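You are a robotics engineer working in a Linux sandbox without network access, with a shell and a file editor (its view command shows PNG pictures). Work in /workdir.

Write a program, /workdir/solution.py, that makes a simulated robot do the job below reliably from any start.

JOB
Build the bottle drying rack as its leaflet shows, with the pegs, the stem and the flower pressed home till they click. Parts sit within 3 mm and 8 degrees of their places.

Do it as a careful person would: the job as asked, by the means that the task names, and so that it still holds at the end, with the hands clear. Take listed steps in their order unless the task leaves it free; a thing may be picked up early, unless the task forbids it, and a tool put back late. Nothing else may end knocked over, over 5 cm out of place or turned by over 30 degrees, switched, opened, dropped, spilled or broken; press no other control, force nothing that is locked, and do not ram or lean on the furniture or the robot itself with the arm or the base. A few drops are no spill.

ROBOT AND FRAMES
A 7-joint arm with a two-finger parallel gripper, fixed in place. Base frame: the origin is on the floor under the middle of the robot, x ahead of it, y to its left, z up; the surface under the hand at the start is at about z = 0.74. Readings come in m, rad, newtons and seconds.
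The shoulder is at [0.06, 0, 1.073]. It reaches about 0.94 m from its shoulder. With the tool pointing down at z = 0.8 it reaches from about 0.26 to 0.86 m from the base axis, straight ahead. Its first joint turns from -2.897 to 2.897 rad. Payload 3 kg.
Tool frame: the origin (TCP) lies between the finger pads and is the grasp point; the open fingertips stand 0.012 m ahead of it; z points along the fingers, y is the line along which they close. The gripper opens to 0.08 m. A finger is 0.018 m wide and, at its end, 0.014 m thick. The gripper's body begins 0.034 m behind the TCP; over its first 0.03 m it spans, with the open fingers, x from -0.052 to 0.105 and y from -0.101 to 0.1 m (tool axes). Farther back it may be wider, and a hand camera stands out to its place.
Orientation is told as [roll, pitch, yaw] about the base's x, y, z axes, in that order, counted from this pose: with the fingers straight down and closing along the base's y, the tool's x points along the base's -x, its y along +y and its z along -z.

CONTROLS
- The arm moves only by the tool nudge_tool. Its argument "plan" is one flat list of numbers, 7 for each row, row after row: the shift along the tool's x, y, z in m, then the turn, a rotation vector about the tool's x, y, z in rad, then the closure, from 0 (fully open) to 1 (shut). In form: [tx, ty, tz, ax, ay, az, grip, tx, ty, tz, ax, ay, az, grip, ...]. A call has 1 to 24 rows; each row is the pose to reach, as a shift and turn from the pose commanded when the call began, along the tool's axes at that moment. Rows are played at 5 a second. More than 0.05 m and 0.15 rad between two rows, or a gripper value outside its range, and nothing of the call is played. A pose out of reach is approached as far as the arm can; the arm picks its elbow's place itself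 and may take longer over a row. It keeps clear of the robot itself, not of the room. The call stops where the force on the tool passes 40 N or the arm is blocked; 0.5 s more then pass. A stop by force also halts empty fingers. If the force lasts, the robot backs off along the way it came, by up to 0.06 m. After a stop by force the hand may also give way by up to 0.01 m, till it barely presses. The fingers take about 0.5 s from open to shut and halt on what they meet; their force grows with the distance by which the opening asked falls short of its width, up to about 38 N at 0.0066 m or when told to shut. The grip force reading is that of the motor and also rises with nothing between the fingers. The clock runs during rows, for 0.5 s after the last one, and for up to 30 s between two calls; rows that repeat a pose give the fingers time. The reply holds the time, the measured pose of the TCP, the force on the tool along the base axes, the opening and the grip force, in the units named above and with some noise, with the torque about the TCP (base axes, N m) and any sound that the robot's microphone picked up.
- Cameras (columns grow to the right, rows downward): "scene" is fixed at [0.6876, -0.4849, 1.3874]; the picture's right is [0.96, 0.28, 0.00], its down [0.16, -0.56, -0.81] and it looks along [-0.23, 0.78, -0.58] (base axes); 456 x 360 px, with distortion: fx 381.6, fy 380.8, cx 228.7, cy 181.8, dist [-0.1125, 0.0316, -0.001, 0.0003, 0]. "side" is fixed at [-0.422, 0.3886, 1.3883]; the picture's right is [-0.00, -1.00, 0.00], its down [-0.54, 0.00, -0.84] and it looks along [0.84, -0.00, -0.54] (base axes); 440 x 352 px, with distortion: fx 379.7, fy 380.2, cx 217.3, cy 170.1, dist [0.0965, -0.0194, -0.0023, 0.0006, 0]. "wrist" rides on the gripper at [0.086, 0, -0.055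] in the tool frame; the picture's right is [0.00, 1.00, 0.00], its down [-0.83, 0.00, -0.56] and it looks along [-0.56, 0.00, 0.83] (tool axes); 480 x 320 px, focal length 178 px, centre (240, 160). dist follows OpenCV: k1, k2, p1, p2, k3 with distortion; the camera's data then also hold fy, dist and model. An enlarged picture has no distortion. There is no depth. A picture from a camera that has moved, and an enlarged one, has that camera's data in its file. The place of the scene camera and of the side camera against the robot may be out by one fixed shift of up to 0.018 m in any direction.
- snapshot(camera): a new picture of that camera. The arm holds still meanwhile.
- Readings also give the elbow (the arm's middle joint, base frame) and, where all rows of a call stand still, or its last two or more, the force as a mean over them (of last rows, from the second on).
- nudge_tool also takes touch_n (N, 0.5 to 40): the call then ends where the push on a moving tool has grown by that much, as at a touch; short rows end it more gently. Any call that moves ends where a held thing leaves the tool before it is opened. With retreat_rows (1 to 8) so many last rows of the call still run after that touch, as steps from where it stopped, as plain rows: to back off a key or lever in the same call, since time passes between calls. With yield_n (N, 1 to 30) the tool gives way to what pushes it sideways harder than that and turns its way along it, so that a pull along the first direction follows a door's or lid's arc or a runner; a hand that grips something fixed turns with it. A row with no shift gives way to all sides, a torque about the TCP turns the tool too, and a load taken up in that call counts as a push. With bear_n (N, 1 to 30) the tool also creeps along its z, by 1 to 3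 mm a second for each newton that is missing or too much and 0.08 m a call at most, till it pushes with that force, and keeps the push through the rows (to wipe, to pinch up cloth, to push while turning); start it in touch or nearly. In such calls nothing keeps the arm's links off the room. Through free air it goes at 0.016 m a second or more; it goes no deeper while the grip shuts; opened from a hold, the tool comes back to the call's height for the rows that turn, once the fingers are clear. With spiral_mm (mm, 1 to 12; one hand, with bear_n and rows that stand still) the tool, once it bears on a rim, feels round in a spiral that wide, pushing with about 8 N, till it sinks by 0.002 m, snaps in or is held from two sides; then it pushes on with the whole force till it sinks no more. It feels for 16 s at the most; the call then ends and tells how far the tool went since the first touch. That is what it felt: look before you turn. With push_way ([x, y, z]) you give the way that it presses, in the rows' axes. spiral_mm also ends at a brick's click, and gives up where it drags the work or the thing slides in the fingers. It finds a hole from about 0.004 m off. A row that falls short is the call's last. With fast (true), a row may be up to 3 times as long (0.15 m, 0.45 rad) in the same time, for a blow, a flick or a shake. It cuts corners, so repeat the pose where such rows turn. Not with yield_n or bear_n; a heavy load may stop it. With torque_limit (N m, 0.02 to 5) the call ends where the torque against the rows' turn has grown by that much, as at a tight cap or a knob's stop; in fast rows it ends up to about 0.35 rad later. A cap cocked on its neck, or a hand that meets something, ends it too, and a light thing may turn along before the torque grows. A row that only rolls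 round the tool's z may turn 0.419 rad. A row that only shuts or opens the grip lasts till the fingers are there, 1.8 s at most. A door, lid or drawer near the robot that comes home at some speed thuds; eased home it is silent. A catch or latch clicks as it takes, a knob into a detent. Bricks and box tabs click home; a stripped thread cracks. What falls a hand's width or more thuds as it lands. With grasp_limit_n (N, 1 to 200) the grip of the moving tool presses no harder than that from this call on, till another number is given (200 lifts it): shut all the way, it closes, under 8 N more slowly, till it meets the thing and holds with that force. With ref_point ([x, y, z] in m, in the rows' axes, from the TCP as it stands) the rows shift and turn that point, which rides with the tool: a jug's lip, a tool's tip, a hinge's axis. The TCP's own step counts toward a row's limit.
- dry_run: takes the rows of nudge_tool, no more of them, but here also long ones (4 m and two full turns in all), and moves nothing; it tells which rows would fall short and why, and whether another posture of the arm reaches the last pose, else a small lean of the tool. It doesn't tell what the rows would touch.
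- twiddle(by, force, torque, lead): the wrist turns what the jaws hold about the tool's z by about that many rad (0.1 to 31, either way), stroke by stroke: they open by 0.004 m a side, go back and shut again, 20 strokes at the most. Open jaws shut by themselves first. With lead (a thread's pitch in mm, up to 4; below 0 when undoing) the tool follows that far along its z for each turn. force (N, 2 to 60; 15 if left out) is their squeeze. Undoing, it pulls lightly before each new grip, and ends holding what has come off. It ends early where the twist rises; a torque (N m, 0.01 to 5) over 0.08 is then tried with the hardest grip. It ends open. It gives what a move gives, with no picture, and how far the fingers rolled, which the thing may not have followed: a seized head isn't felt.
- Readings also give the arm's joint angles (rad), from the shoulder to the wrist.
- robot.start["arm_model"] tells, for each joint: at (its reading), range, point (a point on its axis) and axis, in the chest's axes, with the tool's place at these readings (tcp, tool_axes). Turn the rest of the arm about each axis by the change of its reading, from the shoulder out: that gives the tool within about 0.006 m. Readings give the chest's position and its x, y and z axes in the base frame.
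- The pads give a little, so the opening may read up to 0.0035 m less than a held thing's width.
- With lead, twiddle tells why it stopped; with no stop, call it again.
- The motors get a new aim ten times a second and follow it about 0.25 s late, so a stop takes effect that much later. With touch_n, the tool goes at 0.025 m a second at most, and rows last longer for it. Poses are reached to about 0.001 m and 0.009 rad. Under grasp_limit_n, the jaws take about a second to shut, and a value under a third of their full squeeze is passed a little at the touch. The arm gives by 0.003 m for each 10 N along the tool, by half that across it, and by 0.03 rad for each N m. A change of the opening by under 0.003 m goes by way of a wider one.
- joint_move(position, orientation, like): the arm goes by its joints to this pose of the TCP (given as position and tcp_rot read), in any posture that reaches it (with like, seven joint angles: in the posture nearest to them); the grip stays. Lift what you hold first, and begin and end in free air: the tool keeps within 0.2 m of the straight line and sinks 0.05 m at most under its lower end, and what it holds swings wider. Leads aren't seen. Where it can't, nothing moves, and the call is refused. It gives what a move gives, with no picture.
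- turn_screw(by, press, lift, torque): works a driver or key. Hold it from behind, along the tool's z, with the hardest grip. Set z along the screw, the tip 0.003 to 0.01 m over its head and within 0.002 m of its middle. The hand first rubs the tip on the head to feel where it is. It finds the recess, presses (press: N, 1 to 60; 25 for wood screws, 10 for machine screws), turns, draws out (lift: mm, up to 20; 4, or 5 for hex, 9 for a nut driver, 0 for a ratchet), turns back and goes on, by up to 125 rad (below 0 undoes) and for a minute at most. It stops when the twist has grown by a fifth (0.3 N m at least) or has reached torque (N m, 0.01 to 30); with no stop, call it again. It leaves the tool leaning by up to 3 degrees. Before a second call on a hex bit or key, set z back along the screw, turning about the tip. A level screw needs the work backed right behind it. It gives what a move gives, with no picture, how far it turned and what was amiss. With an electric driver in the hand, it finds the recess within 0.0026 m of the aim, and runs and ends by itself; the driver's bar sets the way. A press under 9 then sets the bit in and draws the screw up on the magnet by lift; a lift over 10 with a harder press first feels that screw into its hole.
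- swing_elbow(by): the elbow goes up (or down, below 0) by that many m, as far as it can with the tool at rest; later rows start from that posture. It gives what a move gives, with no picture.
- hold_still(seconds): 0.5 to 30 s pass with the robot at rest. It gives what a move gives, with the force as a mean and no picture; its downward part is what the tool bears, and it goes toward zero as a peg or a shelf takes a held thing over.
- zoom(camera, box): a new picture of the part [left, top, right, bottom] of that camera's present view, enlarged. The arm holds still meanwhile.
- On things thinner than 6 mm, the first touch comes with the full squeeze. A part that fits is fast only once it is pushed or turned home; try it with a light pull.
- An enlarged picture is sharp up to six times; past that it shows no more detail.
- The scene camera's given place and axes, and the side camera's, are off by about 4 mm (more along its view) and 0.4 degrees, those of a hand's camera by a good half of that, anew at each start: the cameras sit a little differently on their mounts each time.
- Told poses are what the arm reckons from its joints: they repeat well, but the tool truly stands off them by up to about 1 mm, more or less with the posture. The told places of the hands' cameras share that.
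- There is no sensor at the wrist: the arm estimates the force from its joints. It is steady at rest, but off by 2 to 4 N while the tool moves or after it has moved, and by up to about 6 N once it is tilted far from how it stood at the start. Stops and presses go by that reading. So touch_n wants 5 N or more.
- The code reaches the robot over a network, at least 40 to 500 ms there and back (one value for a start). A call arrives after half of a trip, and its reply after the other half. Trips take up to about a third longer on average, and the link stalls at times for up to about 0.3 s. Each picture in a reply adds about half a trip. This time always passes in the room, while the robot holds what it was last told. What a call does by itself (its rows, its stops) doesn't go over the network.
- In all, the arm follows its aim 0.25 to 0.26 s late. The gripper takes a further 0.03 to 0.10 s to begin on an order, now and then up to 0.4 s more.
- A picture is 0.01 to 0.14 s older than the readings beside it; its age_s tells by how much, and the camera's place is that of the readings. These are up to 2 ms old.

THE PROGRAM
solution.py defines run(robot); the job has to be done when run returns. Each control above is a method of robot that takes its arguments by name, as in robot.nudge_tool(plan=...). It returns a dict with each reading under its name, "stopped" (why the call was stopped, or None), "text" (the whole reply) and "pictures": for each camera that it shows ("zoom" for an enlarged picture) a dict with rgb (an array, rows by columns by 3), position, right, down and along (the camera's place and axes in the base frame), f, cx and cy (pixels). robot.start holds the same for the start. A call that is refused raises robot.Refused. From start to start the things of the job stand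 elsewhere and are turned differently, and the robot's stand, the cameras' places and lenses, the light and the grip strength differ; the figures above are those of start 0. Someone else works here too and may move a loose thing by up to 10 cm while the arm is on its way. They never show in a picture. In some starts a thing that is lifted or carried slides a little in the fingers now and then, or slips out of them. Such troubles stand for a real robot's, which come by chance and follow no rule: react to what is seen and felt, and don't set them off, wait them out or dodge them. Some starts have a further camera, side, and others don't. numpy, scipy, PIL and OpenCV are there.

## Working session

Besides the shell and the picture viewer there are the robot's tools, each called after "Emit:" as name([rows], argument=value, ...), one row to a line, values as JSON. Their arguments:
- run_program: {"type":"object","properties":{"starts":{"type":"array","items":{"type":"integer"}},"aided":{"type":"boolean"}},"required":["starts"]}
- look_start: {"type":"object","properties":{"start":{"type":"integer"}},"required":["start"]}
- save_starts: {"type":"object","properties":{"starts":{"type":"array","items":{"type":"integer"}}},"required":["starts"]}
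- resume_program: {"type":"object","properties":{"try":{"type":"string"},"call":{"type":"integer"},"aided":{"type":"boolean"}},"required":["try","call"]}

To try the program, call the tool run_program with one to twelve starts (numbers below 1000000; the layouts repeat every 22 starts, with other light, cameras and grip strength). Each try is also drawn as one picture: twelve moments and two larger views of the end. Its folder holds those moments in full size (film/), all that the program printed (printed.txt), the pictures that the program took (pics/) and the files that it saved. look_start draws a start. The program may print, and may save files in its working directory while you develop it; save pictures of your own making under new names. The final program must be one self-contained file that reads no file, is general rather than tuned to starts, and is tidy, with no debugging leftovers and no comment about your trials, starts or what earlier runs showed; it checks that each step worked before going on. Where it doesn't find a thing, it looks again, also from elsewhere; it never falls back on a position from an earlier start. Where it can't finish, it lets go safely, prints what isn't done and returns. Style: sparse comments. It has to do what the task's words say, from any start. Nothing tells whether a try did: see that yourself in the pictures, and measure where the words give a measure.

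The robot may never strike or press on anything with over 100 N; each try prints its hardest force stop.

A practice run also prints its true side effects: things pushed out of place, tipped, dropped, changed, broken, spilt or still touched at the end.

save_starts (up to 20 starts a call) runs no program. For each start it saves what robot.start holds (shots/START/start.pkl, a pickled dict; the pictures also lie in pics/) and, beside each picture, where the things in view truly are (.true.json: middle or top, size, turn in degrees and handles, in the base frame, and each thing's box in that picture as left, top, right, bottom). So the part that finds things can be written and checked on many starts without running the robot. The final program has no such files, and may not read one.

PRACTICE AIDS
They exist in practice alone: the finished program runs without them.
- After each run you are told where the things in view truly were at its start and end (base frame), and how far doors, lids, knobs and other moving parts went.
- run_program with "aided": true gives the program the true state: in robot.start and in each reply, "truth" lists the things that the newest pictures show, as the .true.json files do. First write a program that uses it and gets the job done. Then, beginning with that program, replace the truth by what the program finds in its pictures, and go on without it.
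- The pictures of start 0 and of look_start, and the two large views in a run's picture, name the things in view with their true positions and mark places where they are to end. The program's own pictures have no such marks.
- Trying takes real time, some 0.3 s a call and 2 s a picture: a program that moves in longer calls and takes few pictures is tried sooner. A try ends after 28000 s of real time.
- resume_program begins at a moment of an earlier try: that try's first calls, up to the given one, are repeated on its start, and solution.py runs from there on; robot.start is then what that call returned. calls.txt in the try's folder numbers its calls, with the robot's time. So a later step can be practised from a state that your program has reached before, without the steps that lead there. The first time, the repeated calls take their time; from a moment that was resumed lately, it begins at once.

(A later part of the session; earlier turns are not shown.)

```bash
cd /workdir && cat src/f_task.py
```

```text
# ---------------------------------------------------------------- task

ATTEMPTS = 10


def askew(offset, shape):
    """Whether a part's pose against its seat is too far off."""
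    turn = abs(heading(offset[:3, 0])) * bool(shape.fold)
    return norm(offset[:3, 3]) > 0.004 or lean(offset) > 0.055 or turn > 0.1


class Builder:
    """`held` is the part in the fingers, with its pose in the tool frame."""

    def __init__(self, robot):
        self.arm = Arm(robot)
        self.scene = Scene(self.arm)
        self.held = self.grasp = self.origin = None
        self.pads, self.offered = 0., False

    def travel(self, goal):
        """Goes over everything to the goal."""
        arm = self.arm
        arm.unwind()
        height = headroom(self.scene, arm.aim, goal, max(arm.width, arm.opening), self.held)
        arm.move(*[raised(T, height - T[2, 3]) for T in (arm.aim, goal)], goal)

    def pick(self, seat):
        """Fallen parts go first. If none can go straight to its seat, it is turned over, or the way is cleared."""
        scene, shape = self.scene, seat.shape
        things = [thing for thing in scene.loose if thing.shape is shape]

        def fitting(grasp):
            return placing(scene, seat, inv(grasp.local), grasp.loosened)[0]

        fallen = [thing for thing in things if lean(thing.pose) > 0.5]
        direct = choose(scene, fallen, fitting) or choose(scene, things, fitting)
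        choice = direct or removal(scene, things) or removal(scene, hindrances(scene, things))
        if not choice:
            raise Setback(f'no {shape.name} is within reach')
        self.take(*choice)
        self.arm.lift(0.03, 0.01)
        if not direct:
            self.lay(laying(scene, self.held, self.grasp.opening)[1])
            raise Setback(f'a {choice[0].shape.name} had to be laid down elsewhere')

    def take(self, thing, T, grasp):
        arm, scene, shape = self.arm, self.scene, thing.shape
        thing.pose = T
        blockers = near(scene.points([thing]), thing.middle, 0.2)

        def tool_at(distance):
            return backed(thing.pose @ grasp.local @ shift(-Y * self.pads), distance)

        def see(views):
            spread = [0.002, 0.002, 0.0015, 0.03, 0.03, 0.06 * bool(shape.fold)]
            found, quality = locate(shape, thing.pose, views, spread, blockers, thing.pose)
            if quality < 0.45 or norm(apply(found, grasp.point) - apply(T, grasp.point)) > 0.02:
                raise Setback(f'the {shape.name} is not where it was')
            thing.pose = found

        arm.opening = grasp.opening
        self.travel(raised(tool_at(APPROACH), 0.06))
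        first = arm.look()
        scene.check(first, thing)
        see([first])
        scene.shunned.append(tool_at(0))
        if arm.approach(tool_at(APPROACH + 0.002)):
            raise Setback(f'the hand met something on its way to the {shape.name}')
        second = arm.look(thing.skin)
        see([second])
        see([first, second])
        arm.move(tool_at(APPROACH))
        left = arm.feel(arm.aim[:3, 2] * APPROACH, 10, 0.004)
        low = lowest(tool_at(0), hand_boxes(grasp.opening)) < thing.skin[:, 2].min() + 0.003
        lying = lean(thing.pose) > 0.5
        if left > low * (0.005 if lying else 0.009):
            raise Setback(f'the hand met something at the {shape.name}')
        if left and not lying:
            arm.lift(0.001)
        if low and lying and not left:
            arm.feel(-UP * 0.006, 6, 0.001)
        arm.grip(0)
        if abs(arm.width + 0.001 - grasp.width) > 0.0035:
            raise Setback(f'the grasp missed the {shape.name}')
        scene.shunned.pop()
        scene.loose.remove(thing)
        self.held = Thing(shape, grasp.clamped(inv(arm.tool) @ thing.pose, self.pads))
        self.grasp, self.origin = grasp, thing.pose

    def see_held(self, view, blockers=()):
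        held, tool = self.held, self.arm.tool
        T, quality = locate(held.shape, tool @ held.pose, [view], [0.001, 0.0007, 0.001, 0.025, 0.025, 0.005],
                            blockers, self.grasp.contact(tool @ held.pose), free=[1, 0, 1, 1, 1, 0])
        if quality < 0.4:
            raise Setback(f'the {held.shape.name} is not in the hand as it should be')
        held.pose = inv(tool) @ T
        self.pads += 0.3 * (np.clip(apply(held.pose, self.grasp.point)[1], -0.002, 0.002) - self.pads)

    def blockers(self, at):
        load = [apply(self.arm.tool, self.held.skin)] if self.held else []
        return joined([near(self.scene.points(base=False), at, 0.3), *load])

    def see_base(self, view, at, reach):
        scene = self.scene
        spread = np.array([0.6, 0.6, 0.1, 0.4, 0.4, 3]) * reach
        base, quality = fit(BASE, scene.base, [view], spread, reach, self.blockers(at), shift(at))
        if 0 < quality < 0.4:
            raise Setback('the base is not where it was')
        scene.base = base

    def see_stem(self, view, top):
        scene = self.scene
        stem = next(thing for thing in scene.built() if thing.shape is STEM)
        blockers = self.blockers(top)
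        blockers = blockers[STEM.distance(apply(inv(stem.pose), blockers)) > 0.002]
        T, quality = fit(STEM_TOP, stem.pose, [view], np.array([0.001, 0.001, 0.0004, 0.002, 0.002, 0]), 0.002,
                         blockers, shift(top))
        if quality > 0.45:
            scene.base = shift(apply(T @ inv(stem.pose), top) - top) @ scene.base

    def install(self, seat):
        arm, scene, held = self.arm, self.scene, self.held
        cost, local = placing(scene, seat, held.pose, self.grasp.loosened)
        if cost == np.inf:
            raise Setback(f'the {seat.shape.name} cannot be put in as it is held')

        def tool_at(height):
            return raised(scene.base @ local, height) @ inv(held.pose)

        def mouth():
            return apply(scene.base @ local, UP * seat.depth)

        self.travel(tool_at(seat.depth + 0.04))
        self.offered = True
        view = arm.look()
        self.see_base(view, mouth(), 0.004)
        self.see_held(view)
        if seat.on_stem:
            self.see_stem(view, mouth())
        gap, play = (0.022, 0.001) if seat.on_stem else (0.012, 0.002)
        arm.clicked = False
        for aside in play * np.array([0, 0, 1, -1, 2, -2]):
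            if not arm.approach(tool_at(seat.depth + gap)):
                around = mouth() - UP * 0.02 * seat.on_stem + circle(np.arange(8) * TURN / 8) * 0.045
                view = arm.look(np.r_[apply(arm.tool, held.skin), around])
                if seat.on_stem:
                    self.see_stem(view, mouth())
                else:
                    self.see_base(view, mouth(), 0.002)
                self.see_held(view, near(scene.points(base=False), mouth(), 0.15))
                arm.approach(shift(unit(arm.aim[:3, 0] * [1, 1, 0]) * aside) @ tool_at(seat.depth + 0.004))
            if self.push_home(seat, (scene.base @ local)[2, 3]):
                return self.release(seat)
            arm.lift(gap, 0.006)
        raise Setback(f'the {seat.shape.name} does not go in')

    def push_home(self, seat, level):
        """Tells whether the part went in; level is the height of its foot when it is home."""
        arm, held = self.arm, self.held

        def height():
            return (arm.tool @ held.pose)[2, 3] - level

        if not arm.clicked:
            arm.feel(-UP * (height() + 0.006 if seat.clicks else min(height() + 0.002, 0.019)), 8)
        note('entered', round(height(), 4), 'of', round(seat.depth, 4), arm.clicked, arm.reading['ft_force'])
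        entered = height() < seat.depth - 0.004
        if not seat.clicks:
            way = height() - fall(seat, held.pose)
            if entered and way > 0.001:
                arm.feel(-UP * (way + 0.001), 10, 0.004 if seat.on_stem else 0.002)
            return entered
        above_rim = height() - seat.depth
        if not entered and not arm.clicked:
            arm.spiral(18, 0.004)
            note('spiral', round(height(), 4), arm.clicked)
        for force in (18, 25, 30):
            if not arm.clicked and height() < above_rim + seat.depth - 0.002 + entered:
                arm.feel(-UP * (max(height(), 0) + force / 2500), force)
                note('pressed', round(height(), 4), arm.clicked, arm.reading['ft_force'])
        if arm.clicked and arm.push < 6:
            arm.feel(-UP * 0.005, 10, 0.001)
            note('after', round(height(), 4), arm.reading['ft_force'])
        if not arm.clicked and not entered:
            held.pose = inv(arm.tool) @ raised(arm.tool @ held.pose, -above_rim)
        return arm.clicked

    def release(self, seat):
        arm = self.arm
        if arm.push > 6:
            arm.lift((arm.push - 3) / 3000)
        if seat.shape is HOOP and self.grasp.along is Y:
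            self.wedge(seat)
        elif seat.shape is HOOP:
            foot = self.scene.base @ seat.local
            arm.move(foot @ spin(-0.04, Y) @ inv(foot) @ arm.aim)
        self.let_go()

    def wedge(self, seat):
        """A hoop tips in its sockets unless it is twisted against their walls, which the loosened fingers do softly."""
        arm, home = self.arm, self.scene.base @ seat.local
        upright, self.held = arm.aim, None
        for _ in range(5):
            arm.grip(self.grasp.width + 0.002)
            arm.play(line(arm.aim, home @ spin(0.165) @ inv(home) @ upright))
            arm.opening = self.grasp.loosened
            arm.play(line(arm.aim, upright) + [upright])
            T = self.inspect(seat, [arm.look(apply(home, HOOP.skin))])
            if T is None or lean(inv(home) @ T) < 0.036:
                return
            upright = shift(-home[:3, 0] * 0.0004 * np.sign(T[:3, 2] @ home[:3, 0])) @ upright
            arm.move(upright)

    def stand_up(self, seat, T):
        """A leaning hoop leaves no room for a finger at its top, so the fingers slide onto it from its outer leg."""
        arm, home = self.arm, self.scene.base @ seat.local
        self.grasp = grasps(HOOP)[0]
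        cost, local = placing(self.scene, seat, inv(self.grasp.local), self.grasp.loosened)
        if cost == np.inf:
            raise Setback('the hoop cannot be reached in its seat')
        top = self.scene.base @ local @ self.grasp.local
        off = apply(inv(home) @ T, UP * 0.052)[0]
        aside = off - np.clip(off, -0.0027, 0.0027)
        before, beside, around = (shift(home[:3, :3] @ [x, y, -0.013]) @ top
                                  for x, y in ((aside, -0.051), (aside, -0.041), (0, -0.038)))
        arm.opening = 0.014
        self.travel(before)
        arm.move(beside, around, top, step=0.004)
        self.wedge(seat)
        self.let_go()

    def let_go(self):
        arm, self.held = self.arm, None
        if arm.opening < self.grasp.loosened:
            arm.grip(self.grasp.loosened)
        clear = backed(arm.aim, 0.025)
        arm.move(clear, raised(clear, 0.025), step=0.015)

    def inspect(self, seat, views, least=0.35):
        """The pose of the part in its seat, or None if it is not there."""
        scene, home = self.scene, self.scene.base @ seat.local
        others = [thing for thing in scene.built() if norm(thing.pose - home) > 1e-6]
        blockers = joined(thing.skin for thing in others + scene.loose + [Thing(BASE, scene.base)])
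        spread = [0.001, 0.001, 0.0015, 0.05, 0.05, 0.05 * bool(seat.shape.fold)]
        T, quality = locate(seat.shape, home, views, spread, near(blockers, home[:3, 3], 0.2), home)
        note('inspected', seat.shape.name, round(quality, 2), six(seat.offset(scene.base, T)))
        return T if quality > least and norm(seat.offset(scene.base, T)[:3, 3]) < 0.007 else None

    def straighten(self, seat, T):
        """Grips a part that stands in its seat and sets it right."""
        scene, thing = self.scene, Thing(seat.shape, T)
        if seat.shape is HOOP and seat.offset(scene.base, T)[2, 3] < 0.003:
            return self.stand_up(seat, T)
        scene.loose.append(thing)
        choice = choose(scene, [thing])
        if not choice:
            raise Setback(f'the {seat.shape.name} cannot be reached in its seat')
        self.take(*choice)
        T = self.arm.tool @ self.held.pose
        home = T @ inv(seat.offset(scene.base, T))
        self.arm.move(raised(home, max(T[2, 3] - home[2, 3], 0)) @ inv(self.held.pose))
        self.arm.clicked = False
        if not self.push_home(seat, home[2, 3]):
            raise Setback(f'the {seat.shape.name} does not go in')
        self.release(seat)

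    def confirm(self, seat):
        """A part that does not click is looked at once the fingers have left it."""
        for _ in range(4 * (not seat.clicks)):
            T = self.inspect(seat, [self.arm.look(apply(self.scene.base @ seat.local, seat.shape.skin))])
            if T is None:
                raise Setback(f'the {seat.shape.name} is not in its seat')
            if not askew(seat.offset(self.scene.base, T), seat.shape):
                return
            self.straighten(seat, T)
        if not seat.clicks:
            raise Setback(f'the {seat.shape.name} does not stay straight')

    def lay(self, tool):
        self.travel(raised(tool, 0.035))
        self.arm.feel(-UP * 0.037, 8)
        self.arm.grip(self.grasp.opening)
        self.let_go()

    def put_back(self):
        self.lay(self.origin @ inv(self.held.pose))

    def back_off(self):
        arm = self.arm
        if self.held and arm.width < self.grasp.width / 2:
            self.held = None
        if not self.held:
            arm.grip(max(arm.opening, arm.width + 0.01))
            arm.move(backed(arm.aim, 0.02), step=0.01)

    def regroup(self, seat, attempt):
        """Finds out afresh how things stand; returns the pose of the part if it is in its seat."""
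        scene = self.scene
        self.back_off()
        if self.held and attempt % 3 == 0:
            self.put_back()
        home = Thing(seat.shape, scene.base @ seat.local)
        if self.held:
            scene.find_base(scene.circle_round(home.middle))
            return None
        if self.offered:
            seated = self.inspect(seat, scene.circle_round(home.middle, home.surroundings), 0.5)
            if seated is not None:
                return seated
        scene.survey()

    def fill(self, seat):
        self.offered = seat.filled
        seat.filled = False
        for attempt in range(self.offered, ATTEMPTS):
            try:
                seated = self.regroup(seat, attempt) if attempt else None
                if seated is not None:
                    self.straighten(seat, seated)
                else:
                    if not self.held:
                        self.pick(seat)
                    self.install(seat)
                self.confirm(seat)
                seat.filled = True
                return
            except Setback as setback:
                print(f'{seat.shape.name}: {setback}')
        raise Setback(f'the {seat.shape.name} could not be fitted')

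    def review(self):
        """The hoops and the pot stand loose, and may have shifted since they were put in."""
        scene = self.scene
        loose = [seat for seat in scene.seats if not seat.clicks and not seat.on_stem]
        points = joined(apply(scene.base @ seat.local, seat.shape.skin) for seat in loose)
        for _ in range(3):
            views = scene.circle_round(points.mean(0), points)
            scene.base = locate(BASE, scene.base, views, [0.001, 0.001, 0.0003, 0.002, 0.002, 0.01],
                                scene.points(base=False))[0]
            poses = [(seat, self.inspect(seat, views)) for seat in loose]
            amiss = [seat for seat, T in poses if T is None or askew(seat.offset(scene.base, T), seat.shape)]
            if not amiss:
                return
            for seat in amiss:
                self.fill(seat)

    def build(self):
        for attempt in range(4):
            try:
                self.scene.begin()
                break
            except Setback as setback:
                print(setback)
        else:
            raise Setback('the table could not be surveyed')
        for seat in self.scene.seats:
            self.fill(seat)
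        self.review()

    def withdraw(self):
        for step in (self.back_off, lambda: self.held and self.put_back(), self.arm.rise):
            try:
                step()
            except Setback as setback:
                print(setback)


def run(robot):
    builder = Builder(robot)
    try:
        builder.build()
        print('The rack is built.')
    except Setback as setback:
        left = [seat.shape.name for seat in builder.scene.seats if not seat.filled]
        print(f'Stopped: {setback}. Not fitted: {", ".join(left) or "nothing, but the last check is not done"}.')
        builder.withdraw()
```

```bash
cd /workdir && cat src/b_vision.py
```

```text
# ---------------------------------------------------------------- vision

def disc(radius):
    return cv2.getStructuringElement(cv2.MORPH_ELLIPSE, (2 * radius + 1,) * 2)


def peaks(image, apart, count):
    found = np.argwhere((image == ndimage.maximum_filter(image, apart)) & (image > 0.04))
    return sorted(map(tuple, found), key=lambda peak: -image[peak])[:count]


class Camera:
    """What is learnt about the hand camera: its true place on the mount, and its colour cast."""

    def __init__(self, picture):
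        self.f, self.size = picture['f'], np.array(picture['rgb'].shape[1::-1])
        self.mount = np.eye(4)
        self.grey = np.array([1.07, 1, 0.92])

    def box_around(self, points):
        """The part of the picture that holds the points, given in the tool frame."""
        q = apply(inv(MOUNT), points)
        pixels = np.clip(q[:, :2] / np.maximum(q[:, 2:], 0.01) * self.f + self.size / 2, 0, self.size)
        half = self.size / 2 * np.clip(((np.ptp(pixels, axis=0) + 16) / self.size).max(), 1 / 6, 0.98)
        centre = np.clip((pixels.min(0) + pixels.max(0)) / 2, half, self.size - half)
        return [float(x) for x in (*(centre - half), *(centre + half))]


class View:
    def __init__(self, camera, picture, tool, opening):
        self.camera, self.tool = camera, tool
        axes = np.array([picture['right'], picture['down'], picture['along']]).T
        self.told = pose(rot(rotvec(axes)), picture['position'])
        self.f, self.centre = picture['f'], np.array([picture['cx'], picture['cy']]) - 0.5
        self.rgb = np.asarray(picture['rgb'], np.float32)[..., :3]
        lab = cv2.GaussianBlur(cv2.cvtColor(self.rgb / 255, cv2.COLOR_RGB2Lab), (0, 0), 1.)
        self.slopes = np.gradient(lab, axis=1), np.gradient(lab, axis=0)
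        self.paint()
        self.clear = np.ones(self.rgb.shape[:2], np.float32)
        for block in hand_boxes(opening)[:7]:
            pixels = self.project(apply(tool, corners(block + [[-0.002], [0.002]])))[0]
            cv2.fillConvexPoly(self.clear, cv2.convexHull(np.round(pixels).astype(np.int32)), 0)

    def paint(self):
        """How well each pixel matches the parts' colours, a thin bright rim, and the wood or a mat."""
        log = np.log(cv2.GaussianBlur(self.rgb, (0, 0), 0.7) / self.camera.grey.astype(np.float32) + 8)
        a, b = log[..., 0] - log[..., 1], log[..., 1] - log[..., 2]
        pink = ramp(a - b, 0.12, 0.35) * ramp(a, 0.05, 0.2)
        green = ramp(b - a, 0.2, 0.5) * ramp(-a, 0.03, 0.2)
        yellow = ramp(b - 2.2 * a, 0.05, 0.35) * ramp(b, 0.3, 0.6) * ramp(a, -0.2, -0.08)
        pale = ramp(a + b, -0.24, -0.12) * ramp(a + b, 0.42, 0.24) * ramp(abs(a - b), 0.25, 0.12)
        ridge = cv2.morphologyEx(log[..., 1], cv2.MORPH_TOPHAT, disc(3))
        self.colours = np.dstack([pink, green, yellow, pale, cv2.dilate(pale * ramp(ridge, 0.06, 0.2), disc(1))])
        wood = (a + b > 0.3) & (a > 0.03) & (b > a - 0.06) & (yellow < 0.5)
        self.bare = wood | ((a + b < -0.17) & (abs(a - b) < 0.16))

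    @property
    def frame(self):
        return self.told @ self.camera.mount

    def project(self, points, mount=None):
        """Pixels of the points, and how many pixels a metre spans there."""
        q = apply(inv(self.frame if mount is None else self.told @ mount), points)
        scale = self.f / np.maximum(q[..., 2], 0.005)
        return q[..., :2] * scale[..., None] + self.centre, scale

    def without(self, points):
        """The view with the surfaces that the points stand for left out."""
        view = copy.copy(self)
        view.clear = self.clear.copy()
        for pixel, scale in zip(*self.project(points)):
            if scale < self.f / 0.03:
                cv2.circle(view.clear, np.round(pixel).astype(int).tolist(), int(0.004 * scale + 1), 0, -1)
        return view

    def against(self, plate):
        """The view in which, on the grey plate that the points cover, only what is brighter counts as pale."""
        view, (pixels, scale) = copy.copy(self), self.project(plate)
        pixels = pixels[scale < self.f / 0.05]
        seen = self.sample(self.clear, pixels) > 0.99
        if seen.sum() > 10:
            green = self.rgb[..., 1]
            grey = ramp(green / np.median(self.sample(green, pixels[seen])), 1.22, 1.08)
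            view.colours = self.colours.copy()
            view.colours[..., PALE] *= 1 - grey * cv2.fillConvexPoly(0 * grey, cv2.convexHull(np.int32(pixels)), 1)
        return view

    def since(self, earlier):
        """The view with colours only where it differs from an earlier one from about the same place."""
        view, table = copy.copy(self), shift(UP * TABLE)
        H = self.homography(table) @ inv(earlier.homography(table))
        before, clear = (cv2.warpPerspective(image, H, self.clear.shape[::-1]) for image in (earlier.rgb, earlier.clear))
        now, then = (np.log(cv2.GaussianBlur(image, (0, 0), 0.8) + 5) for image in (self.rgb, before))
        now -= np.median(now - then, axis=(0, 1))
        change = np.maximum(now - cv2.dilate(then, disc(1)), cv2.erode(then, disc(1)) - now).max(-1)
        view.colours = self.colours * ramp(change, 0.03, 0.09)[..., None]
        view.clear = self.clear * cv2.erode(clear, disc(2))
        return view

    def sample(self, image, pixels, how=cv2.INTER_LINEAR):
        flat = np.clip(pixels, -50, 3000).reshape(-1, 2).astype(np.float32)
        rows = np.resize(flat, (len(flat) // 256 + 1, 256, 2))
        values = cv2.remap(image, rows, None, how).reshape(-1, *image.shape[2:])
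        return values[:len(flat)].reshape(*pixels.shape[:-1], *image.shape[2:])

    def homography(self, plane):
        K = np.array([[self.f, 0, self.centre[0]], [0, self.f, self.centre[1]], [0, 0, 1]])
        return K @ (inv(self.frame) @ plane)[:3, [0, 1, 3]]

    def warp(self, image, plane, size):
        """The image as it falls on a plane, whose pose is scaled to cells."""
        H = self.homography(plane)
        ahead = H[2, 0] * np.arange(size[0]) + H[2, 1] * np.arange(size[1])[:, None] + H[2, 2] > 0.02
        flat = cv2.warpPerspective(image, H, size, flags=cv2.INTER_LINEAR | cv2.WARP_INVERSE_MAP)
        flat[~ahead] = 0
        return flat


class Volume:
    """For the space over a rectangle of the table: how far the views agree on each colour."""
    STEP, RISE, MARGIN = 0.003, 0.004, 0.26

    def __init__(self, views, centre, size, allowed=True):
        self.views, self.centre, self.size, self.allowed, self.levels = views, centre, size, allowed, {}
        self.cells = tuple(int(side / self.STEP) for side in size)
        self.frame = centre @ shift([-size[0] / 2, -size[1] / 2, -centre[2, 3]])

    def plane(self, height):
        return self.frame @ pose(np.diag([self.STEP, self.STEP, 1]), UP * height)

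    def places(self, mask):
        j, i = np.nonzero(mask)
        return apply(self.plane(0), np.c_[i, j, 0 * i])

    def table(self):
        """The cells where the table was seen bare, with the gaps that small things leave filled in."""
        bare = sum(view.warp(cv2.erode(view.bare * view.clear, disc(1)), self.plane(TABLE), self.cells)
                   for view in self.views)
        bare = cv2.morphologyEx(np.uint8(bare > 0.8), cv2.MORPH_OPEN, disc(1))
        patches = ndimage.label(cv2.morphologyEx(bare, cv2.MORPH_CLOSE, disc(3)))[0]
        largest = patches == 1 + np.bincount(patches.ravel(), minlength=2)[1:].argmax()
        return cv2.morphologyEx(np.uint8(largest), cv2.MORPH_CLOSE, disc(14))

    def clearance(self, points):
        """How far the points are from anything that stands on the table."""
        bare, seen = (sum(view.warp(image(view), self.plane(TABLE), self.cells) for view in self.views)
                      for image in (lambda view: view.bare * view.clear, lambda view: view.clear))
        free = cv2.morphologyEx(np.uint8(bare > 0.7 * seen + 0.1), cv2.MORPH_CLOSE, disc(1))
        return cKDTree(self.places(1 - free)[:, :2]).query(points[:, :2])[0]

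    def level(self, k, colour):
        if (k, colour) not in self.levels:
            images = (cv2.merge([view.colours[..., colour] * view.clear, view.clear]) for view in self.views)
            total, seen = cv2.split(sum(view.warp(image, self.plane(k * self.RISE), self.cells)
                                        for view, image in zip(self.views, images)))
            level = (total / np.maximum(seen, 1.4)) ** 2
            self.levels[k, colour] = np.pad(np.uint8(level * 255), round(self.MARGIN / self.STEP))
        return self.levels[k, colour]

    def blobs(self, colour, count):
        """The points where the views agree most on the colour."""
        pad, layers = round(self.MARGIN / self.STEP), np.arange(1, 30) + round(TABLE / self.RISE)
        stack = np.array([self.level(k, colour)[pad:-pad, pad:-pad] for k in layers], np.float32)
        stack = ndimage.gaussian_filter(stack, (0.7, 1.5, 1.5)) * self.allowed / 255
        best, which = stack.max(0), stack.argmax(0)
        return [apply(self.plane(layers[which[j, i]] * self.RISE), np.array([i, j, 0]))
                for j, i in peaks(best, 15, count)]

    def cover(self, points, T):
        """For each place on the table, the share of the tagged points that meet their colour."""
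        total = np.zeros(self.cells[::-1], np.uint16)
        q = apply(T, points[:, :3])
        cells = np.round((q + [self.MARGIN, self.MARGIN, 0]) / [self.STEP, self.STEP, self.RISE]).astype(int)
        for (i, j, k), colour in zip(cells, points[:, 3].astype(int)):
            total += self.level(k, colour)[j:j + self.cells[1], i:i + self.cells[0]]
        return total / (255. * len(points))

    def scan(self, shape, attitudes, count):
        """The best places for the shape in any of the attitudes, as (score, pose)."""
        best, which = np.zeros(self.cells[::-1]), np.zeros(self.cells[::-1], int)
        for index, T in enumerate(attitudes):
            score = (self.cover(shape.inside, T) - self.cover(shape.around, T)) * self.allowed
            which[score > best] = index
            best = np.maximum(best, score)
        return [(best[j, i], self.frame @ shift([i * self.STEP, j * self.STEP, 0]) @ attitudes[which[j, i]])
                for j, i in peaks(best, 9, count)]


def hidden(points, eye, blockers):
    """Which of the points lie behind the blockers' points, seen from the eye."""
    if not len(blockers):
        return np.zeros(len(points), bool)
    gap, nearest = cKDTree(unit(blockers - eye)).query(unit(points - eye), 6)
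    ranges = np.r_[norm(blockers - eye, axis=1), np.inf][nearest]
    return ((gap * ranges < 0.004) & (ranges < norm(points - eye, axis=1)[:, None] - 0.003)).any(1)


def presence(thing, view, blockers):
    """How much of the thing's colour the view shows at its place; 1 if it cannot tell."""
    points, colours = apply(thing.pose, thing.shape.inside[:, :3]), thing.shape.inside[:, 3].astype(int)
    pixels = view.project(points)[0]
    seen = (view.sample(view.clear, pixels) > 0.99) & ~hidden(points, view.frame[:3, 3], blockers)
    match = view.sample(view.colours, pixels)[np.arange(len(points)), colours]
    return match[seen].mean() if seen.mean() > 0.5 else 1.


class Trace:
    """A shape's outline in one view, with the picture's edges that lie within reach across it."""

    def __init__(self, shape, T, view, mount, reach, blockers):
        self.view = view
        eye = (view.told @ mount)[:3, 3]
        points, along, out, colours = shape.outline(apply(inv(T), eye))
        pixels, scale = view.project(apply(T, points), mount)
        keep = (view.sample(view.clear, pixels) > 0.99) & ~hidden(apply(T, points), eye, blockers)
        self.points, self.pixels, self.scale = points[keep], pixels[keep], scale[keep]
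        tangent, outward = (view.project(apply(T, self.points + 1e-4 * d[keep]), mount)[0] - self.pixels
                            for d in (along, out))
        normal = unit(tangent)[:, ::-1] * [1, -1]
        self.normal = normal * np.where((normal * outward).sum(1, keepdims=True) < 0, -1, 1)
        self.gaps, self.weights = self.edges(reach, colours[keep])

    def edges(self, reach, colours):
        view, normal = self.view, self.normal[:, None]
        steps = np.linspace(-1, 1, 49) * np.maximum(reach, 2.5 / self.scale)[:, None]
        pixels = self.pixels[:, None] + normal * (steps * self.scale[:, None])[..., None]
        gx, gy = (view.sample(slope, pixels, cv2.INTER_CUBIC) for slope in view.slopes)
        nx, ny = normal[..., :1], normal[..., 1:]
        strength = norm(gx * nx + gy * ny, axis=-1) - 0.7 * norm(gy * nx - gx * ny, axis=-1)
        own = view.sample(view.colours, pixels - 2.5 * normal)[np.arange(len(colours)), :, colours]
        peak = (strength >= ndimage.maximum_filter1d(strength, 5, axis=1)) & (strength > 0.25)
        peak[:, [0, -1]] = False
        weight = peak * strength / (abs(strength) + 1.2) * (0.15 + 0.85 * own) * view.sample(view.clear, pixels)
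        best = np.argsort(-weight, axis=1)[:, :3]
        return np.take_along_axis(steps, best, 1), np.take_along_axis(weight, best, 1)

    def moved(self, T, mount):
        pixels = self.view.project(apply(T, self.points), mount)[0]
        return ((pixels - self.pixels) * self.normal).sum(1) / self.scale


def align(shape, views, place, size, reaches, blockers=()):
    """Lays the shape's outline on the pictures' edges.

    place(x) gives the shape's pose and the camera's mount; x has a standard normal prior.
    Returns x and the share of the outline that found its edge.
    """
    x = np.zeros(size)
    for reach in reaches:
        T, mount = place(x)
        traces = [Trace(shape, T, view, mount, reach, blockers) for view in views]
        gaps, weights, scale = (np.concatenate([getattr(t, name) for t in traces])
                                for name in ('gaps', 'weights', 'scale'))
        if len(gaps) < 15:
            return x, 0.
        J = np.array([np.concatenate([t.moved(*place(x + 1e-3 * e)) for t in traces]) for e in np.eye(size)]).T / 1e-3
        noise = np.hypot(0.00015, 0.5 / scale)[:, None]
        step = search(x, J, gaps, weights, reach) if reach > 0.002 else np.zeros(size)
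        for width in np.geomspace(reach / 3, reach / 6, 5):
            misfit = gaps - (J @ step)[:, None]
            spread = np.hypot(width, noise)
            match = weights * np.exp(-0.5 * (misfit / spread) ** 2)
            trust = 0.3 * match * match / (match.sum(1, keepdims=True) + 0.05) / spread ** 2
            step = np.linalg.solve(J.T * trust.sum(1) @ J + np.eye(size), J.T @ (trust * gaps).sum(1) - x)
        x = x + step
    return x, (weights * np.exp(-0.5 * (misfit / (2.5 * noise)) ** 2)).max(1).mean()


def search(x, J, gaps, weights, reach):
    """The step that brings most of the outline onto edges, by a random search that narrows."""
    some = rng.permutation(len(J))[:400]
    J, gaps, weights = (a[some].astype(np.float32) for a in (J, gaps, weights))
    spread = inv(J.T @ J / (len(J) * (0.5 * reach) ** 2) + np.eye(len(x)))
    steps = np.zeros((1, len(x)))
    for width in reach * np.array([0.25, 0.2, 0.15, 0.12, 0.1]):
        noise = rng.multivariate_normal(np.zeros(len(x)), spread, 300)
        steps = np.r_[steps, steps[rng.integers(len(steps), size=300)] + noise]
        misfit = gaps - (steps.astype(np.float32) @ J.T)[..., None]
        score = 100 * (weights * np.exp(-0.5 * (misfit / np.float32(width)) ** 2)).max(2).mean(1)
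        steps = steps[np.argsort(0.5 * ((x + steps) ** 2).sum(1) - score)[:20]]
        spread = spread * 0.4
    return steps[0]


def fit(shape, T, views, spread, reach, blockers=(), pivot=None):
    """Refines a pose; spread is its doubt as shift and turn along the pivot's axes."""
    pivot = shift(T[:3, 3]) if pivot is None else pivot
    rest = inv(pivot) @ T

    def place(x):
        return pivot @ twist(x * spread) @ rest, views[0].camera.mount

    x, quality = align(shape, views, place, 6, [reach, reach / 2, 0.001, 0.0007], blockers)
    return place(x)[0], quality


def locate(shape, T, views, spread, blockers=(), pivot=None, free=1):
    """Like fit, but while the match is poor it searches further and further off along the free axes."""
    spread = np.array(spread)
    best = fit(shape, T, views, spread, 0.003, blockers, pivot)
    for wider, reach in ((2, 0.007), (5, 0.014), (5, 0.024)):
        if best[1] < 0.6:
            rough = fit(shape, T, views, spread * (1 + wider * np.array(free)), reach, blockers, pivot)[0]
            found = fit(shape, rough, views, spread, 0.003, blockers, pivot)
            best = found if found[1] > best[1] + 0.09 else best
    return best


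def calibrate(camera, base, views):
    """Finds the base and the camera's true place on its mount together."""
    start, base = camera.mount, shift([*base[:2, 3], TABLE]) @ spin(heading(base[:3, 0]))

    def place(x):
        return (base @ twist(x[:6] * [0.005, 0.005, 0, 0.002, 0.002, 0.03]),
                start @ twist(x[6:] * [0.003, 0.003, 0.003, 0.004, 0.004, 0.004]))

    base, camera.mount = place(align(BASE, views, place, 12, [0.008, 0.005, 0.0025, 0.0012, 0.0008])[0])
    plate = apply(base, grid((0.015, -0.07, PLATE), (0.035, 0.0, PLATE), 0.01))
    greys = np.concatenate([view.sample(view.rgb, view.project(plate)[0]) for view in views])
    greys = greys[(greys.min(1) > 30) & (greys.max(1) < 250)]
    if len(greys) > 10:
        camera.grey = np.median(greys / greys[:, 1:2], axis=0)
    return base
```

```bash
cd /workdir && cat src/d_scene.py; cat src/z_dev.py
```

```text
# ---------------------------------------------------------------- scene

class Seat:
    """A part's place on the base. It enters there at the height of the mouth."""

    def __init__(self, shape, at, foot, mouth, clicks=False):
        self.shape, self.local, self.depth, self.clicks = shape, shift(np.r_[at, foot]), mouth - foot, clicks
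        self.on_stem = mouth > SOCKET_TOP
        self.filled = False

    def offset(self, base, T):
        """A part's pose against the nearest right one."""
        return max((inv(base @ self.local @ turn) @ T for turn in self.shape.symmetries()), key=np.trace)


def rack_seats():
    """In the order of the leaflet."""
    top = 0.21
    return ([Seat(HOOP, at, PLATE, SOCKET_TOP) for at in HOOP_SEATS] + [Seat(POT, POT_SEAT, PLATE, 0.029)]
            + [Seat(shape, at, 0.021, SOCKET_TOP, True)
               for shape, seats in ((SHORT, SHORT_SEATS), (TALL, TALL_SEATS), (STEM, [STEM_SEAT])) for at in seats]
            + [Seat(shape, STEM_SEAT, foot, top, shape is FLOWER)
               for shape, foot in ((WIDE, 0.105), (SLEEVE, 0.131), (NARROW, 0.171), (FLOWER, 0.199))])


def polar(radius, azimuth, height, pitch=0.2):
    return pointing_down(circle(azimuth) * radius + UP * height, azimuth, pitch)


def best_fit(fits):
    return max(fits, key=lambda found: found[1], default=(None, 0))


def right_way_up(pot, views):
    """The pot's open end is the one with the green band."""
    band = circle(np.arange(40) * TURN / 40) * 0.027 + UP * 0.068

    def green(T):
        return sum(view.sample(view.colours[..., GREEN], view.project(apply(T, band))[0]).sum() for view in views)

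    return max(pot, pot @ raised(spin(TURN / 2, X), POT.height), key=green)


class Scene:
    """Where the base, the parts and the obstacles are."""

    def __init__(self, arm):
        self.arm = arm
        self.seats = rack_seats()
        self.base = self.leaflet = self.azimuth = self.free = None
        self.loose, self.shunned, self.first_views = [], [], []
        self.doubt = self.queried = joined([])

    def built(self, base=None):
        base = self.base if base is None else base
        return [Thing(seat.shape, base @ seat.local) for seat in self.seats if seat.filled]

    def points(self, but=(), base=True):
        """The surfaces of all known things."""
        things = self.loose + self.built() + [self.leaflet] + [Thing(BASE, self.base)] * base
        return joined(thing.skin for thing in things if thing and thing not in but)

    def view_from(self, tool, points=None):
        self.arm.unwind()
        self.arm.move(within_reach(tool, NEAREST, FARTHEST - 0.01))
        return self.arm.look(points)

    def find_base(self, views):
        """Tells whether the views show the base, and takes over its place."""
        places = Volume(views, shift(X * 0.25), (1.2, 1.7)).scan(
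            BASE, [raised(spin(a), TABLE) for a in BASE.turns(0.09)], 3)
        base, quality = best_fit(fit(BASE, T, views, [0.005, 0.005, 0.0003, 0.002, 0.002, 0.04], 0.008,
                                     joined(thing.skin for thing in self.built(T))) for _, T in places)
        if quality > 0.45:
            self.base = base
        return quality > 0.45

    def begin(self):
        self.arm.rise()
        first = heading(self.arm.tool[:3, 3])
        views = []
        for azimuth in [first] + sorted(np.arange(-2, 3) * 0.6, key=lambda a: abs(a - first / 2)):
            views.append(self.view_from(polar(0.5, azimuth, HIGH)))
            if len(views) > 1 and self.find_base(views):
                break
        else:
            raise Setback('the base is not to be seen')
        self.azimuth = heading(self.base[:3, 3])
        self.first_views = views = self.sweep()
        self.find_base(views)
        self.calibrate(views)
        self.take_stock(views)

    def sweep(self, offset=0.):
        self.arm.rise()
        azimuth = self.azimuth + offset
        arcs = ([polar(0.5 + offset / 3, azimuth + a, HIGH) for a in np.linspace(-0.77, 0.77, 5)]
                + [polar(0.72 + offset / 5, azimuth + a, HIGH - 0.02) for a in np.linspace(0.58, -0.58, 4)])
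        return [self.view_from(tool) for tool in arcs]

    def calibrate(self, views):
        """Circles over the base to learn how the camera sits on the hand."""
        centre, azimuth = self.base[:3, 3] * [1, 1, 0], heading(self.base[:3, 3])
        sockets = apply(self.base, BASE.inside[:, :3])
        self.arm.move(pointing_down(centre + UP * 1.1, azimuth - TURN / 4))
        postures = [(0.95, yaw, 0) for yaw in np.arange(-1, 3) * TURN / 4] + [(0.99, 0, 0.5), (0.99, 0, -0.2)]
        close = [self.view_from(pointing_down(centre + UP * z, azimuth + yaw, pitch), sockets)
                 for z, yaw, pitch in postures]
        self.base = calibrate(self.arm.camera, self.base, close + views[5:])
        if min(fit(BASE, self.base, [view], [0.0005] * 6, 0.002)[1] for view in close) < 0.45:
            self.arm.camera.mount = np.eye(4)
            raise Setback('the pictures of the base do not agree')
        for view in views:
            view.paint()

    def survey(self):
        views = self.sweep()
        self.find_base(views)
        self.take_stock(views, [view.since(first) for view, first in zip(views, self.first_views)])

    def circle_round(self, centre, points=None):
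        """Three views of a place, from high enough to pass over everything."""
        self.arm.rise()
        yaws = heading(centre) + np.array([-1., 0, 1])
        reach = np.clip(norm(centre[:2]) - 0.6, 0.08, 0.2)
        return [self.view_from(pointing_down(centre * [1, 1, 0] - circle(yaw) * reach + UP * 1.08, yaw, 0.2), points)
                for yaw in yaws]

    def take_stock(self, views, changes=()):
        """Finds the parts afresh, and looks from elsewhere if some are missing."""
        volume = Volume(views, spin(self.azimuth) @ shift(X * 0.56), (0.85, 1.5))
        places = volume.scan(LEAFLET, [raised(spin(a), TABLE) for a in np.arange(-0.9, 0.9, 0.06)], 2)
        T, quality = best_fit(fit(LEAFLET, T, views, [0.02, 0.02, 0.001, 0.002, 0.02, 0.06], 0.02) for _, T in places)
        if quality > 0.3:
            self.leaflet = Thing(LEAFLET, T)
        self.map_table(volume)
        former, self.loose = self.loose, []
        self.seek(volume, changes, former)
        if any(self.missing(seat.shape) for seat in self.seats):
            views = self.sweep(rng.choice([-1, 1]) * rng.uniform(0.1, 0.25))
            self.seek(Volume(views, volume.centre, volume.size, volume.allowed), (), former)

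    def seek(self, volume, changes, former):
        """A part that seems to stand in a new place may have fallen, so it gets a closer look."""
        spots = {}
        for shape in dict.fromkeys(seat.shape for seat in self.seats if self.missing(seat.shape)):
            spots[shape] = []
            for thing in self.find_standing(shape, volume):
                if not changes or any(norm(thing.middle - old.middle) < 0.008 and lean(old.pose) < 0.2 for old in former):
                    self.loose.append(thing)
                else:
                    spots[shape].append(thing.middle)
        for old in former:
            if self.missing(old.shape) and all(norm(old.middle - thing.middle) > 0.012 for thing in self.loose):
                T, quality = fit(old.shape, old.pose, volume.views, [0.001] * 3 + [0.02] * 3, 0.002, self.points())
                note('kept?', old.shape.name, round(quality, 2), six(inv(old.pose) @ T))
                if quality > 0.45:
                    self.loose.append(Thing(old.shape, T))
        for shape in spots:
            if self.missing(shape):
                self.find_fallen(shape, spots[shape], volume, changes)

    def missing(self, shape):
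        return (sum(seat.shape is shape and not seat.filled for seat in self.seats)
                - sum(thing.shape is shape for thing in self.loose))

    def map_table(self, volume):
        """Parts are sought on the table; what borders it, except in front, may be a wall."""
        table = volume.table()
        outline = apply(inv(volume.plane(0)) @ self.base, corners(box((-0.18, 0.18), (-0.12, 0.12), (0, 0))))
        cv2.fillConvexPoly(table, cv2.convexHull(np.int32(outline[:, :2])), 1)
        volume.allowed = cv2.dilate(table, disc(4))
        lattice = np.zeros_like(table)
        lattice[::5, ::5] = 1
        bare = volume.places(table & lattice)
        beyond = volume.places(cv2.dilate(table, disc(45)) & (1 - table) & lattice)
        back = max(circle(np.arange(0, TURN, 0.02)), key=lambda way: np.quantile(bare @ way, 0.005))
        beyond = beyond[beyond @ back > np.quantile(bare @ back, 0.005) + 0.03]
        if self.leaflet:
            x, y, _ = apply(inv(self.leaflet.pose), beyond).T
            beyond = beyond[(x < -0.03) | (abs(y) > 0.24)]
        self.doubt = joined(beyond + UP * z for z in (0.81, 0.84, 0.87))
        beside = apply(shift(self.base[:3, 3]) @ spin(heading(-back)), grid((-0.05, -0.45, 0), (0.15, 0.45, 0), 0.015))
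        merit = np.minimum(volume.clearance(beside), 0.12) - 2 * (norm(beside[:, :2], axis=1) - 0.58) ** 2
        self.free = beside[merit.argmax()]

    def find_standing(self, shape, volume):
        wanted, found = self.missing(shape), []
        taken = self.built() + [thing for thing in self.loose if thing.shape is shape]
        for score, T in volume.scan(shape, [raised(spin(a), TABLE + 0.003) for a in shape.turns(0.2)], wanted + 8):
            vacant = all(norm(thing.middle - apply(T, shape.middle)) > 0.02 for thing in taken)
            if score > 0.25 and vacant and len(found) < wanted + 3:
                starts = [T @ spin(a) for a in shape.turns(0.4)] if shape is FLOWER else [T]
                T, quality = best_fit(fit(shape, start, volume.views, [0.004, 0.004, 0.003, 0.06, 0.06, 0.2], 0.005)
                                      for start in starts)
                found.append((score * quality, Thing(shape, T)))
        found.sort(key=lambda pair: -pair[0])
        return [thing for merit, thing in found[:wanted] if merit > 0.22]

    def unexplained(self, views):
        sockets = apply(self.base, BASE.skin[BASE.skin[:, 2] > PLATE])
        known = np.r_[self.points([self.leaflet], base=False), sockets]
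        return [view.without(known) for view in views]

    def leftover(self, views, *region):
        plate = apply(self.base, BASE.skin[BASE.skin[:, 2] <= PLATE])
        return Volume([view.against(plate) for view in self.unexplained(views)], *region)

    def find_fallen(self, shape, spots, whole, changes):
        """Seeks the part in any attitude where the known things leave its colour unexplained."""
        plain, fresh = (self.leftover(views, whole.centre, whole.size, whole.allowed) for views in (whole.views, changes))
        places = plain.scan(shape, shape.attitudes((0.1, 0.8, TURN / 4, TURN / 2), np.arange(0, TURN, 0.26), [0.008]), 8)
        spots = spots + (fresh.blobs(shape.colour, 3) if changes else []) + [apply(T, shape.middle) for _, T in places]
        visited, doubtful = [], []
        for spot in spots:
            if self.missing(shape) and len(visited) < 5 and all(norm((spot - other)[:2]) > 0.04 for other in visited):
                visited.append(spot)
                T, quality = self.examine(shape, spot, changes)
                note('examined', shape.name, spot, round(quality, 2), T is not None and (T[:3, 3], round(np.degrees(lean(T)))))
                if quality > 0.62:
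                    self.loose.append(Thing(shape, T))
                elif quality > 0.47:
                    doubtful.append((T, quality))
        if doubtful and self.missing(shape):
            self.loose.append(Thing(shape, best_fit(doubtful)[0]))

    def examine(self, shape, spot, changes):
        around = spot + circle(np.arange(8) * TURN / 8) * (0.035 + 0.6 * shape.height)
        close = self.circle_round(spot, around)
        views = self.unexplained(close)
        supports = 0.002, 0.02, max(0.032, spot[2] - TABLE - 0.015)
        volumes = [self.leftover(each, shift(spot), [0.08 + shape.height] * 2)
                   for each in [close, [*close, *changes]][:1 + bool(changes)]]
        places = [shift(spot - shape.middle)]
        for ways in np.split(np.arange(40) * TURN / 40, 4):
            attitudes = shape.attitudes((0.1, 0.4, 0.75, 1.1, 1.35, TURN / 4, 1.8, 2.5, TURN / 2), ways, supports)
            places += [T for volume in volumes for _, T in volume.scan(shape, attitudes, 2)]

        def settle(starts):
            spread = np.array([0.003, 0.003, 0.003, 0.06, 0.06, 0.06])
            rough = [fit(shape, T, views, 3 * spread, 0.01, pivot=shift(apply(T, shape.middle))) for T in starts]
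            return best_fit(locate(shape, T, views, spread, pivot=shift(apply(T, shape.middle)))
                            for T, _ in sorted(rough, key=lambda found: -found[1])[:3])

        first = settle(places)
        end_for_end = [first[0] @ raised(spin(TURN / 2, X), z) for z in np.linspace(0.3, 1.7, 15) * shape.height]
        T, quality = best_fit([first, settle(end_for_end)])
        return right_way_up(T, close) if shape is POT else T, quality

    def check(self, view, target):
        """Makes sure that the loose parts around the target are still where they were."""
        for thing in self.loose:
            close = thing is not target and norm((thing.middle - target.middle)[:2]) < 0.25
            if close and not len(near(self.queried, thing.middle, 0.01)) and presence(thing, view, self.points([thing])) < 0.3:
                self.queried = np.r_[self.queried, [thing.middle]]
                raise Setback(f'the {thing.shape.name} has been moved')


# ---- development logging (not part of the final program)
import pickle, time, os, traceback
np.set_printoptions(precision=4, suppress=True, linewidth=200)
_run, _fit, _choose, _headroom = run, fit, choose, headroom
LOG, FITS, SPENT, STATES = [], [], {}, {}
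RESUME, ONLY, BASECALL, HOOK = None, None, 0, None
SHAPES = {s.name: s for s in (HOOP, POT, SHORT, TALL, STEM, WIDE, SLEEVE, NARROW, FLOWER)}
DETAIL = open('detail.txt', 'w')


def six(T):
    return np.r_[T[:3, 3] * 1e3, np.degrees(rotvec(T[:3, :3]))].round(1)


def N():
    return BASECALL + len(LOG) - 1


def say(*words):
    print('#%d' % N(), *words, file=DETAIL, flush=True)


def note(*words):
    say('  ', *words)


_print = print
MAXSET, MAXT, NSET = 4, 800, [0]


class Enough(BaseException):
    pass


def print(*words, **k):
    if 'file' not in k:
        _print('#%d' % N(), *words, file=DETAIL, flush=True)
        words = ('#%d' % N(), *words)
    _print(*words, **k)


_Setback_init = Setback.__init__


def _counted(self, *a):
    _Setback_init(self, *a)
    NSET[0] += 1
    if NSET[0] > MAXSET:
        raise Enough(*a)


Setback.__init__ = _counted


class Spy:
    def __init__(self, robot):
        self.robot, self.start, self.Refused = robot, robot.start, robot.Refused
        LOG.append(('start', {}, robot.start))

    def __getattr__(self, name):
        def call(**k):
            t0 = time.time()
            r = getattr(self.robot, name)(**k)
            SPENT[name] = SPENT.get(name, 0) + time.time() - t0
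            LOG.append((name, k, r))
            if r.get('t', 0) > MAXT:
                raise Enough('time')
            if r.get('stopped') or r.get('heard'):
                say('     t=%s' % r.get('t'), name, (r.get('stopped') or '').replace('the force on the tool changed by as much as was asked', 'touch')[:90], '| heard', r.get('heard'), r.get('position'), r.get('ft_force'), r.get('grip_width'))
            return r
        return call


def overlay(view, shape, T, T0, text):
    z = 2
    im = cv2.resize(np.uint8(view.rgb[..., ::-1] * (.75 + .25 * view.clear[..., None])), None, fx=z, fy=z, interpolation=cv2.INTER_CUBIC)
    P = shape.outline(apply(inv(T), view.frame[:3, 3]))[0]
    for u in view.project(apply(T, P))[0]:
        if abs(u).max() < 3000:
            cv2.circle(im, tuple(np.round((u + .5) * z - .5).astype(int).tolist()), 1, (255, 0, 0), -1)
    cv2.putText(im, text, (5, 40), 0, .7, (0, 0, 255), 2)
    return im


def fit(shape, T, views, spread, reach, blockers=(), pivot=None):
    T2, q = _fit(shape, T, views, spread, reach, blockers, pivot)
    if len(views) < 5:
        at = T[:3, 3] if pivot is None or shape not in (BASE, STEM) else pivot[:3, 3]
        D = T2 @ inv(T); R = views[-1].tool[:3, :3]
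        n = len(FITS); FITS.append(0)
        say('     fit%03d %s q %.2f reach %.3f d(tool) %s mm rot %s deg z %.4f' % (n, shape.name, q, reach, np.round(R.T @ (apply(D, at) - at) * 1e3, 1), np.round(np.degrees(R.T @ rotvec(D[:3, :3])), 1), T2[2, 3]))
        os.makedirs('fits', exist_ok=True)
        cv2.imwrite('fits/%03d.jpg' % n, overlay(views[-1], shape, T2, T, '%03d %s %.2f' % (n, shape.name, q)), [1, 75])
    return T2, q


def choose(scene, things, later=lambda grasp: 0):
    t0 = time.time()
    choice = _choose(scene, things, later)
    if choice:
        thing, T, grasp = choice
        tool = T @ grasp.local
        say(thing.shape.name, 'at', T[:3, 3], 'lean %.0f' % np.degrees(lean(T)), 'wrist %.2f tilt %.2f stretch %.3f room %s grasp %s %.2f later %.2f' % (posture(tool)[1], norm(posture(tool)[0]), norm(stretch(tool)), np.round(room(tool, grasp.opening, scene.points([thing])), 4), grasp.point, grasp.cost, later(grasp)), '%.1fs' % (time.time() - t0))
    return choice


def state(b):
    s, c = b.scene, b.arm.camera
    return copy.deepcopy(dict(cam=(c.f, c.size, c.mount, c.grey), base=s.base, leaflet=s.leaflet and s.leaflet.pose, doubt=s.doubt, azimuth=s.azimuth, free=s.free,
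        loose=[(t.shape.name, t.pose) for t in s.loose], filled=[x.filled for x in s.seats], pads=b.pads, opening=b.arm.opening, aim=b.arm.aim,
        held=b.held and (b.held.shape.name, b.held.pose, b.grasp.local, b.origin)))


def restore(b, S):
    s, c = b.scene, b.arm.camera
    c.f, c.size, c.mount, c.grey = S['cam']
    s.base, s.doubt, b.pads, b.arm.opening, b.arm.aim = S['base'], S['doubt'], S['pads'], S['opening'], S['aim']
    s.azimuth, s.free = S.get('azimuth', heading(s.base[:3, 3])), S.get('free')
    s.leaflet = None if S['leaflet'] is None else Thing(LEAFLET, S['leaflet'])
    s.loose = [Thing(SHAPES[n], T) for n, T in S['loose']]
    for x, f in zip(s.seats, S['filled']):
        x.filled = f
    if S['held']:
        n, T, local, b.origin = S['held']
        b.held = Thing(SHAPES[n], T)
        b.grasp = min(grasps(SHAPES[n]), key=lambda g: norm(g.local - local))


def marking(name):
    inner = getattr(Builder, name)

    def outer(self, *a):
        STATES[N()] = (name, state(self))
        say('STATE', name, getattr(a[0], 'shape', LEAFLET).name if a else '')
        pickle.dump(STATES, open('states.pkl', 'wb'))
        if HOOK:
            HOOK(self, name, *a)
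        return inner(self, *a)
    setattr(Builder, name, outer)


for _name in ('pick', 'install', 'regroup', 'review'):
    marking(_name)


DROPS, SEAT, PLANS, _travel = {}, [None], None, Builder.travel


def travel(self, goal):
    if not (self.held and SEAT[0] in DROPS):
        return _travel(self, goal)
    arm, f = self.arm, DROPS.pop(SEAT[0])
    arm.unwind()
    height = headroom(self.scene, arm.aim, goal, arm.width, self.held)
    a, b = [raised(T, height - T[2, 3]) for T in (arm.aim, goal)]
    arm.move(a)
    path = line(a, b)
    k = int(f * (len(path) - 1))
    if k > 3:
        arm.play(path[:k - 3])
    rows = (path + [b] * 4)[max(k - 3, 0):k + 4]
    plan = np.reshape(arm.plan(rows), (-1, 7))
    plan[-5:, 6] = 1 - min(arm.width + 0.008, 0.08) / 0.08
    arm.reading = arm.call('nudge_tool', plan=plan.ravel().tolist())
    arm.aim = arm.tool
    arm.grip(0)
    print('DROPPED', self.held.shape.name, path[k][:3, 3], 'width', arm.width)
    raise Setback('test drop')


Builder.travel = travel


def run(robot):
    global BASECALL, RESUME, ONLY
    if PLANS:
        import zlib
        ONLY, drops = PLANS(zlib.crc32(robot.start['pictures']['wrist']['rgb'].tobytes()), robot.start)
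        DROPS.update(drops)
        say('PLAN', ONLY, DROPS)
    if isinstance(RESUME, list):
        def when(r):
            return next(float(l.split()[1]) for l in open(f'/workdir/runs/{r[0]}/calls.txt') if l.startswith(f'{r[1]} '))
        RESUME = min(RESUME, key=lambda r: abs(when(r) - robot.start['t']))
    t0 = time.time()
    try:
        spy = Spy(robot)
        if RESUME:
            BASECALL = RESUME[1]
            name, S = pickle.load(open(f'/workdir/runs/{RESUME[0]}/states.pkl', 'rb'))[RESUME[1]]
            spy.start = dict(robot.start, pictures={'wrist': dict(f=1, rgb=np.zeros((2, 2, 3)))})
            b = Builder(spy)
            restore(b, S)
        else:
            b = Builder(spy)
        if not RESUME:
            b.scene.begin()
        else:
            L = pickle.load(open(f'/workdir/runs/{RESUME[0]}/log.pkl', 'rb'))
            z = next(i for i, x in enumerate(L) if x[0] == 'zoom')
            for i in [i for i in range(z) if L[i][0] == 'snapshot'][-9:]:
                r = L[i - 1][2]
                T = pose(Rotation.from_euler('xyz', r['tcp_rot']).as_matrix() @ DOWN, r['position'])
                b.scene.first_views.append(View(b.arm.camera, L[i][2]['pictures']['wrist'], T, r['grip_width']))
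        if RESUME and name == 'regroup':
            b.regroup(next(x for i, x in enumerate(b.scene.seats) if not x.filled and not (ONLY and i not in ONLY)), 1)
        for i, seat in enumerate(list(b.scene.seats)):
            if not seat.filled and not (ONLY and i not in ONLY):
                SEAT[0] = i
                try:
                    b.fill(seat)
                except Setback as e:
                    print('GIVEN UP', e)
                    if not PLANS or seat.shape is STEM:
                        raise
                    b.withdraw()
                    b.scene.seats.remove(seat)
        if not ONLY or 17 in ONLY:
            b.review()
        print('built')
    except Enough as e:
        print('ENOUGH', e)
    except Exception:
        print(traceback.format_exc()[-600:])
    finally:
        print('calls', len(LOG), 'real %.0f s' % (time.time() - t0), 'sim', [r['t'] for n, k, r in LOG if 't' in r][-1], {k: round(v) for k, v in SPENT.items()})
        pickle.dump(LOG, open('log.pkl', 'wb'))
```

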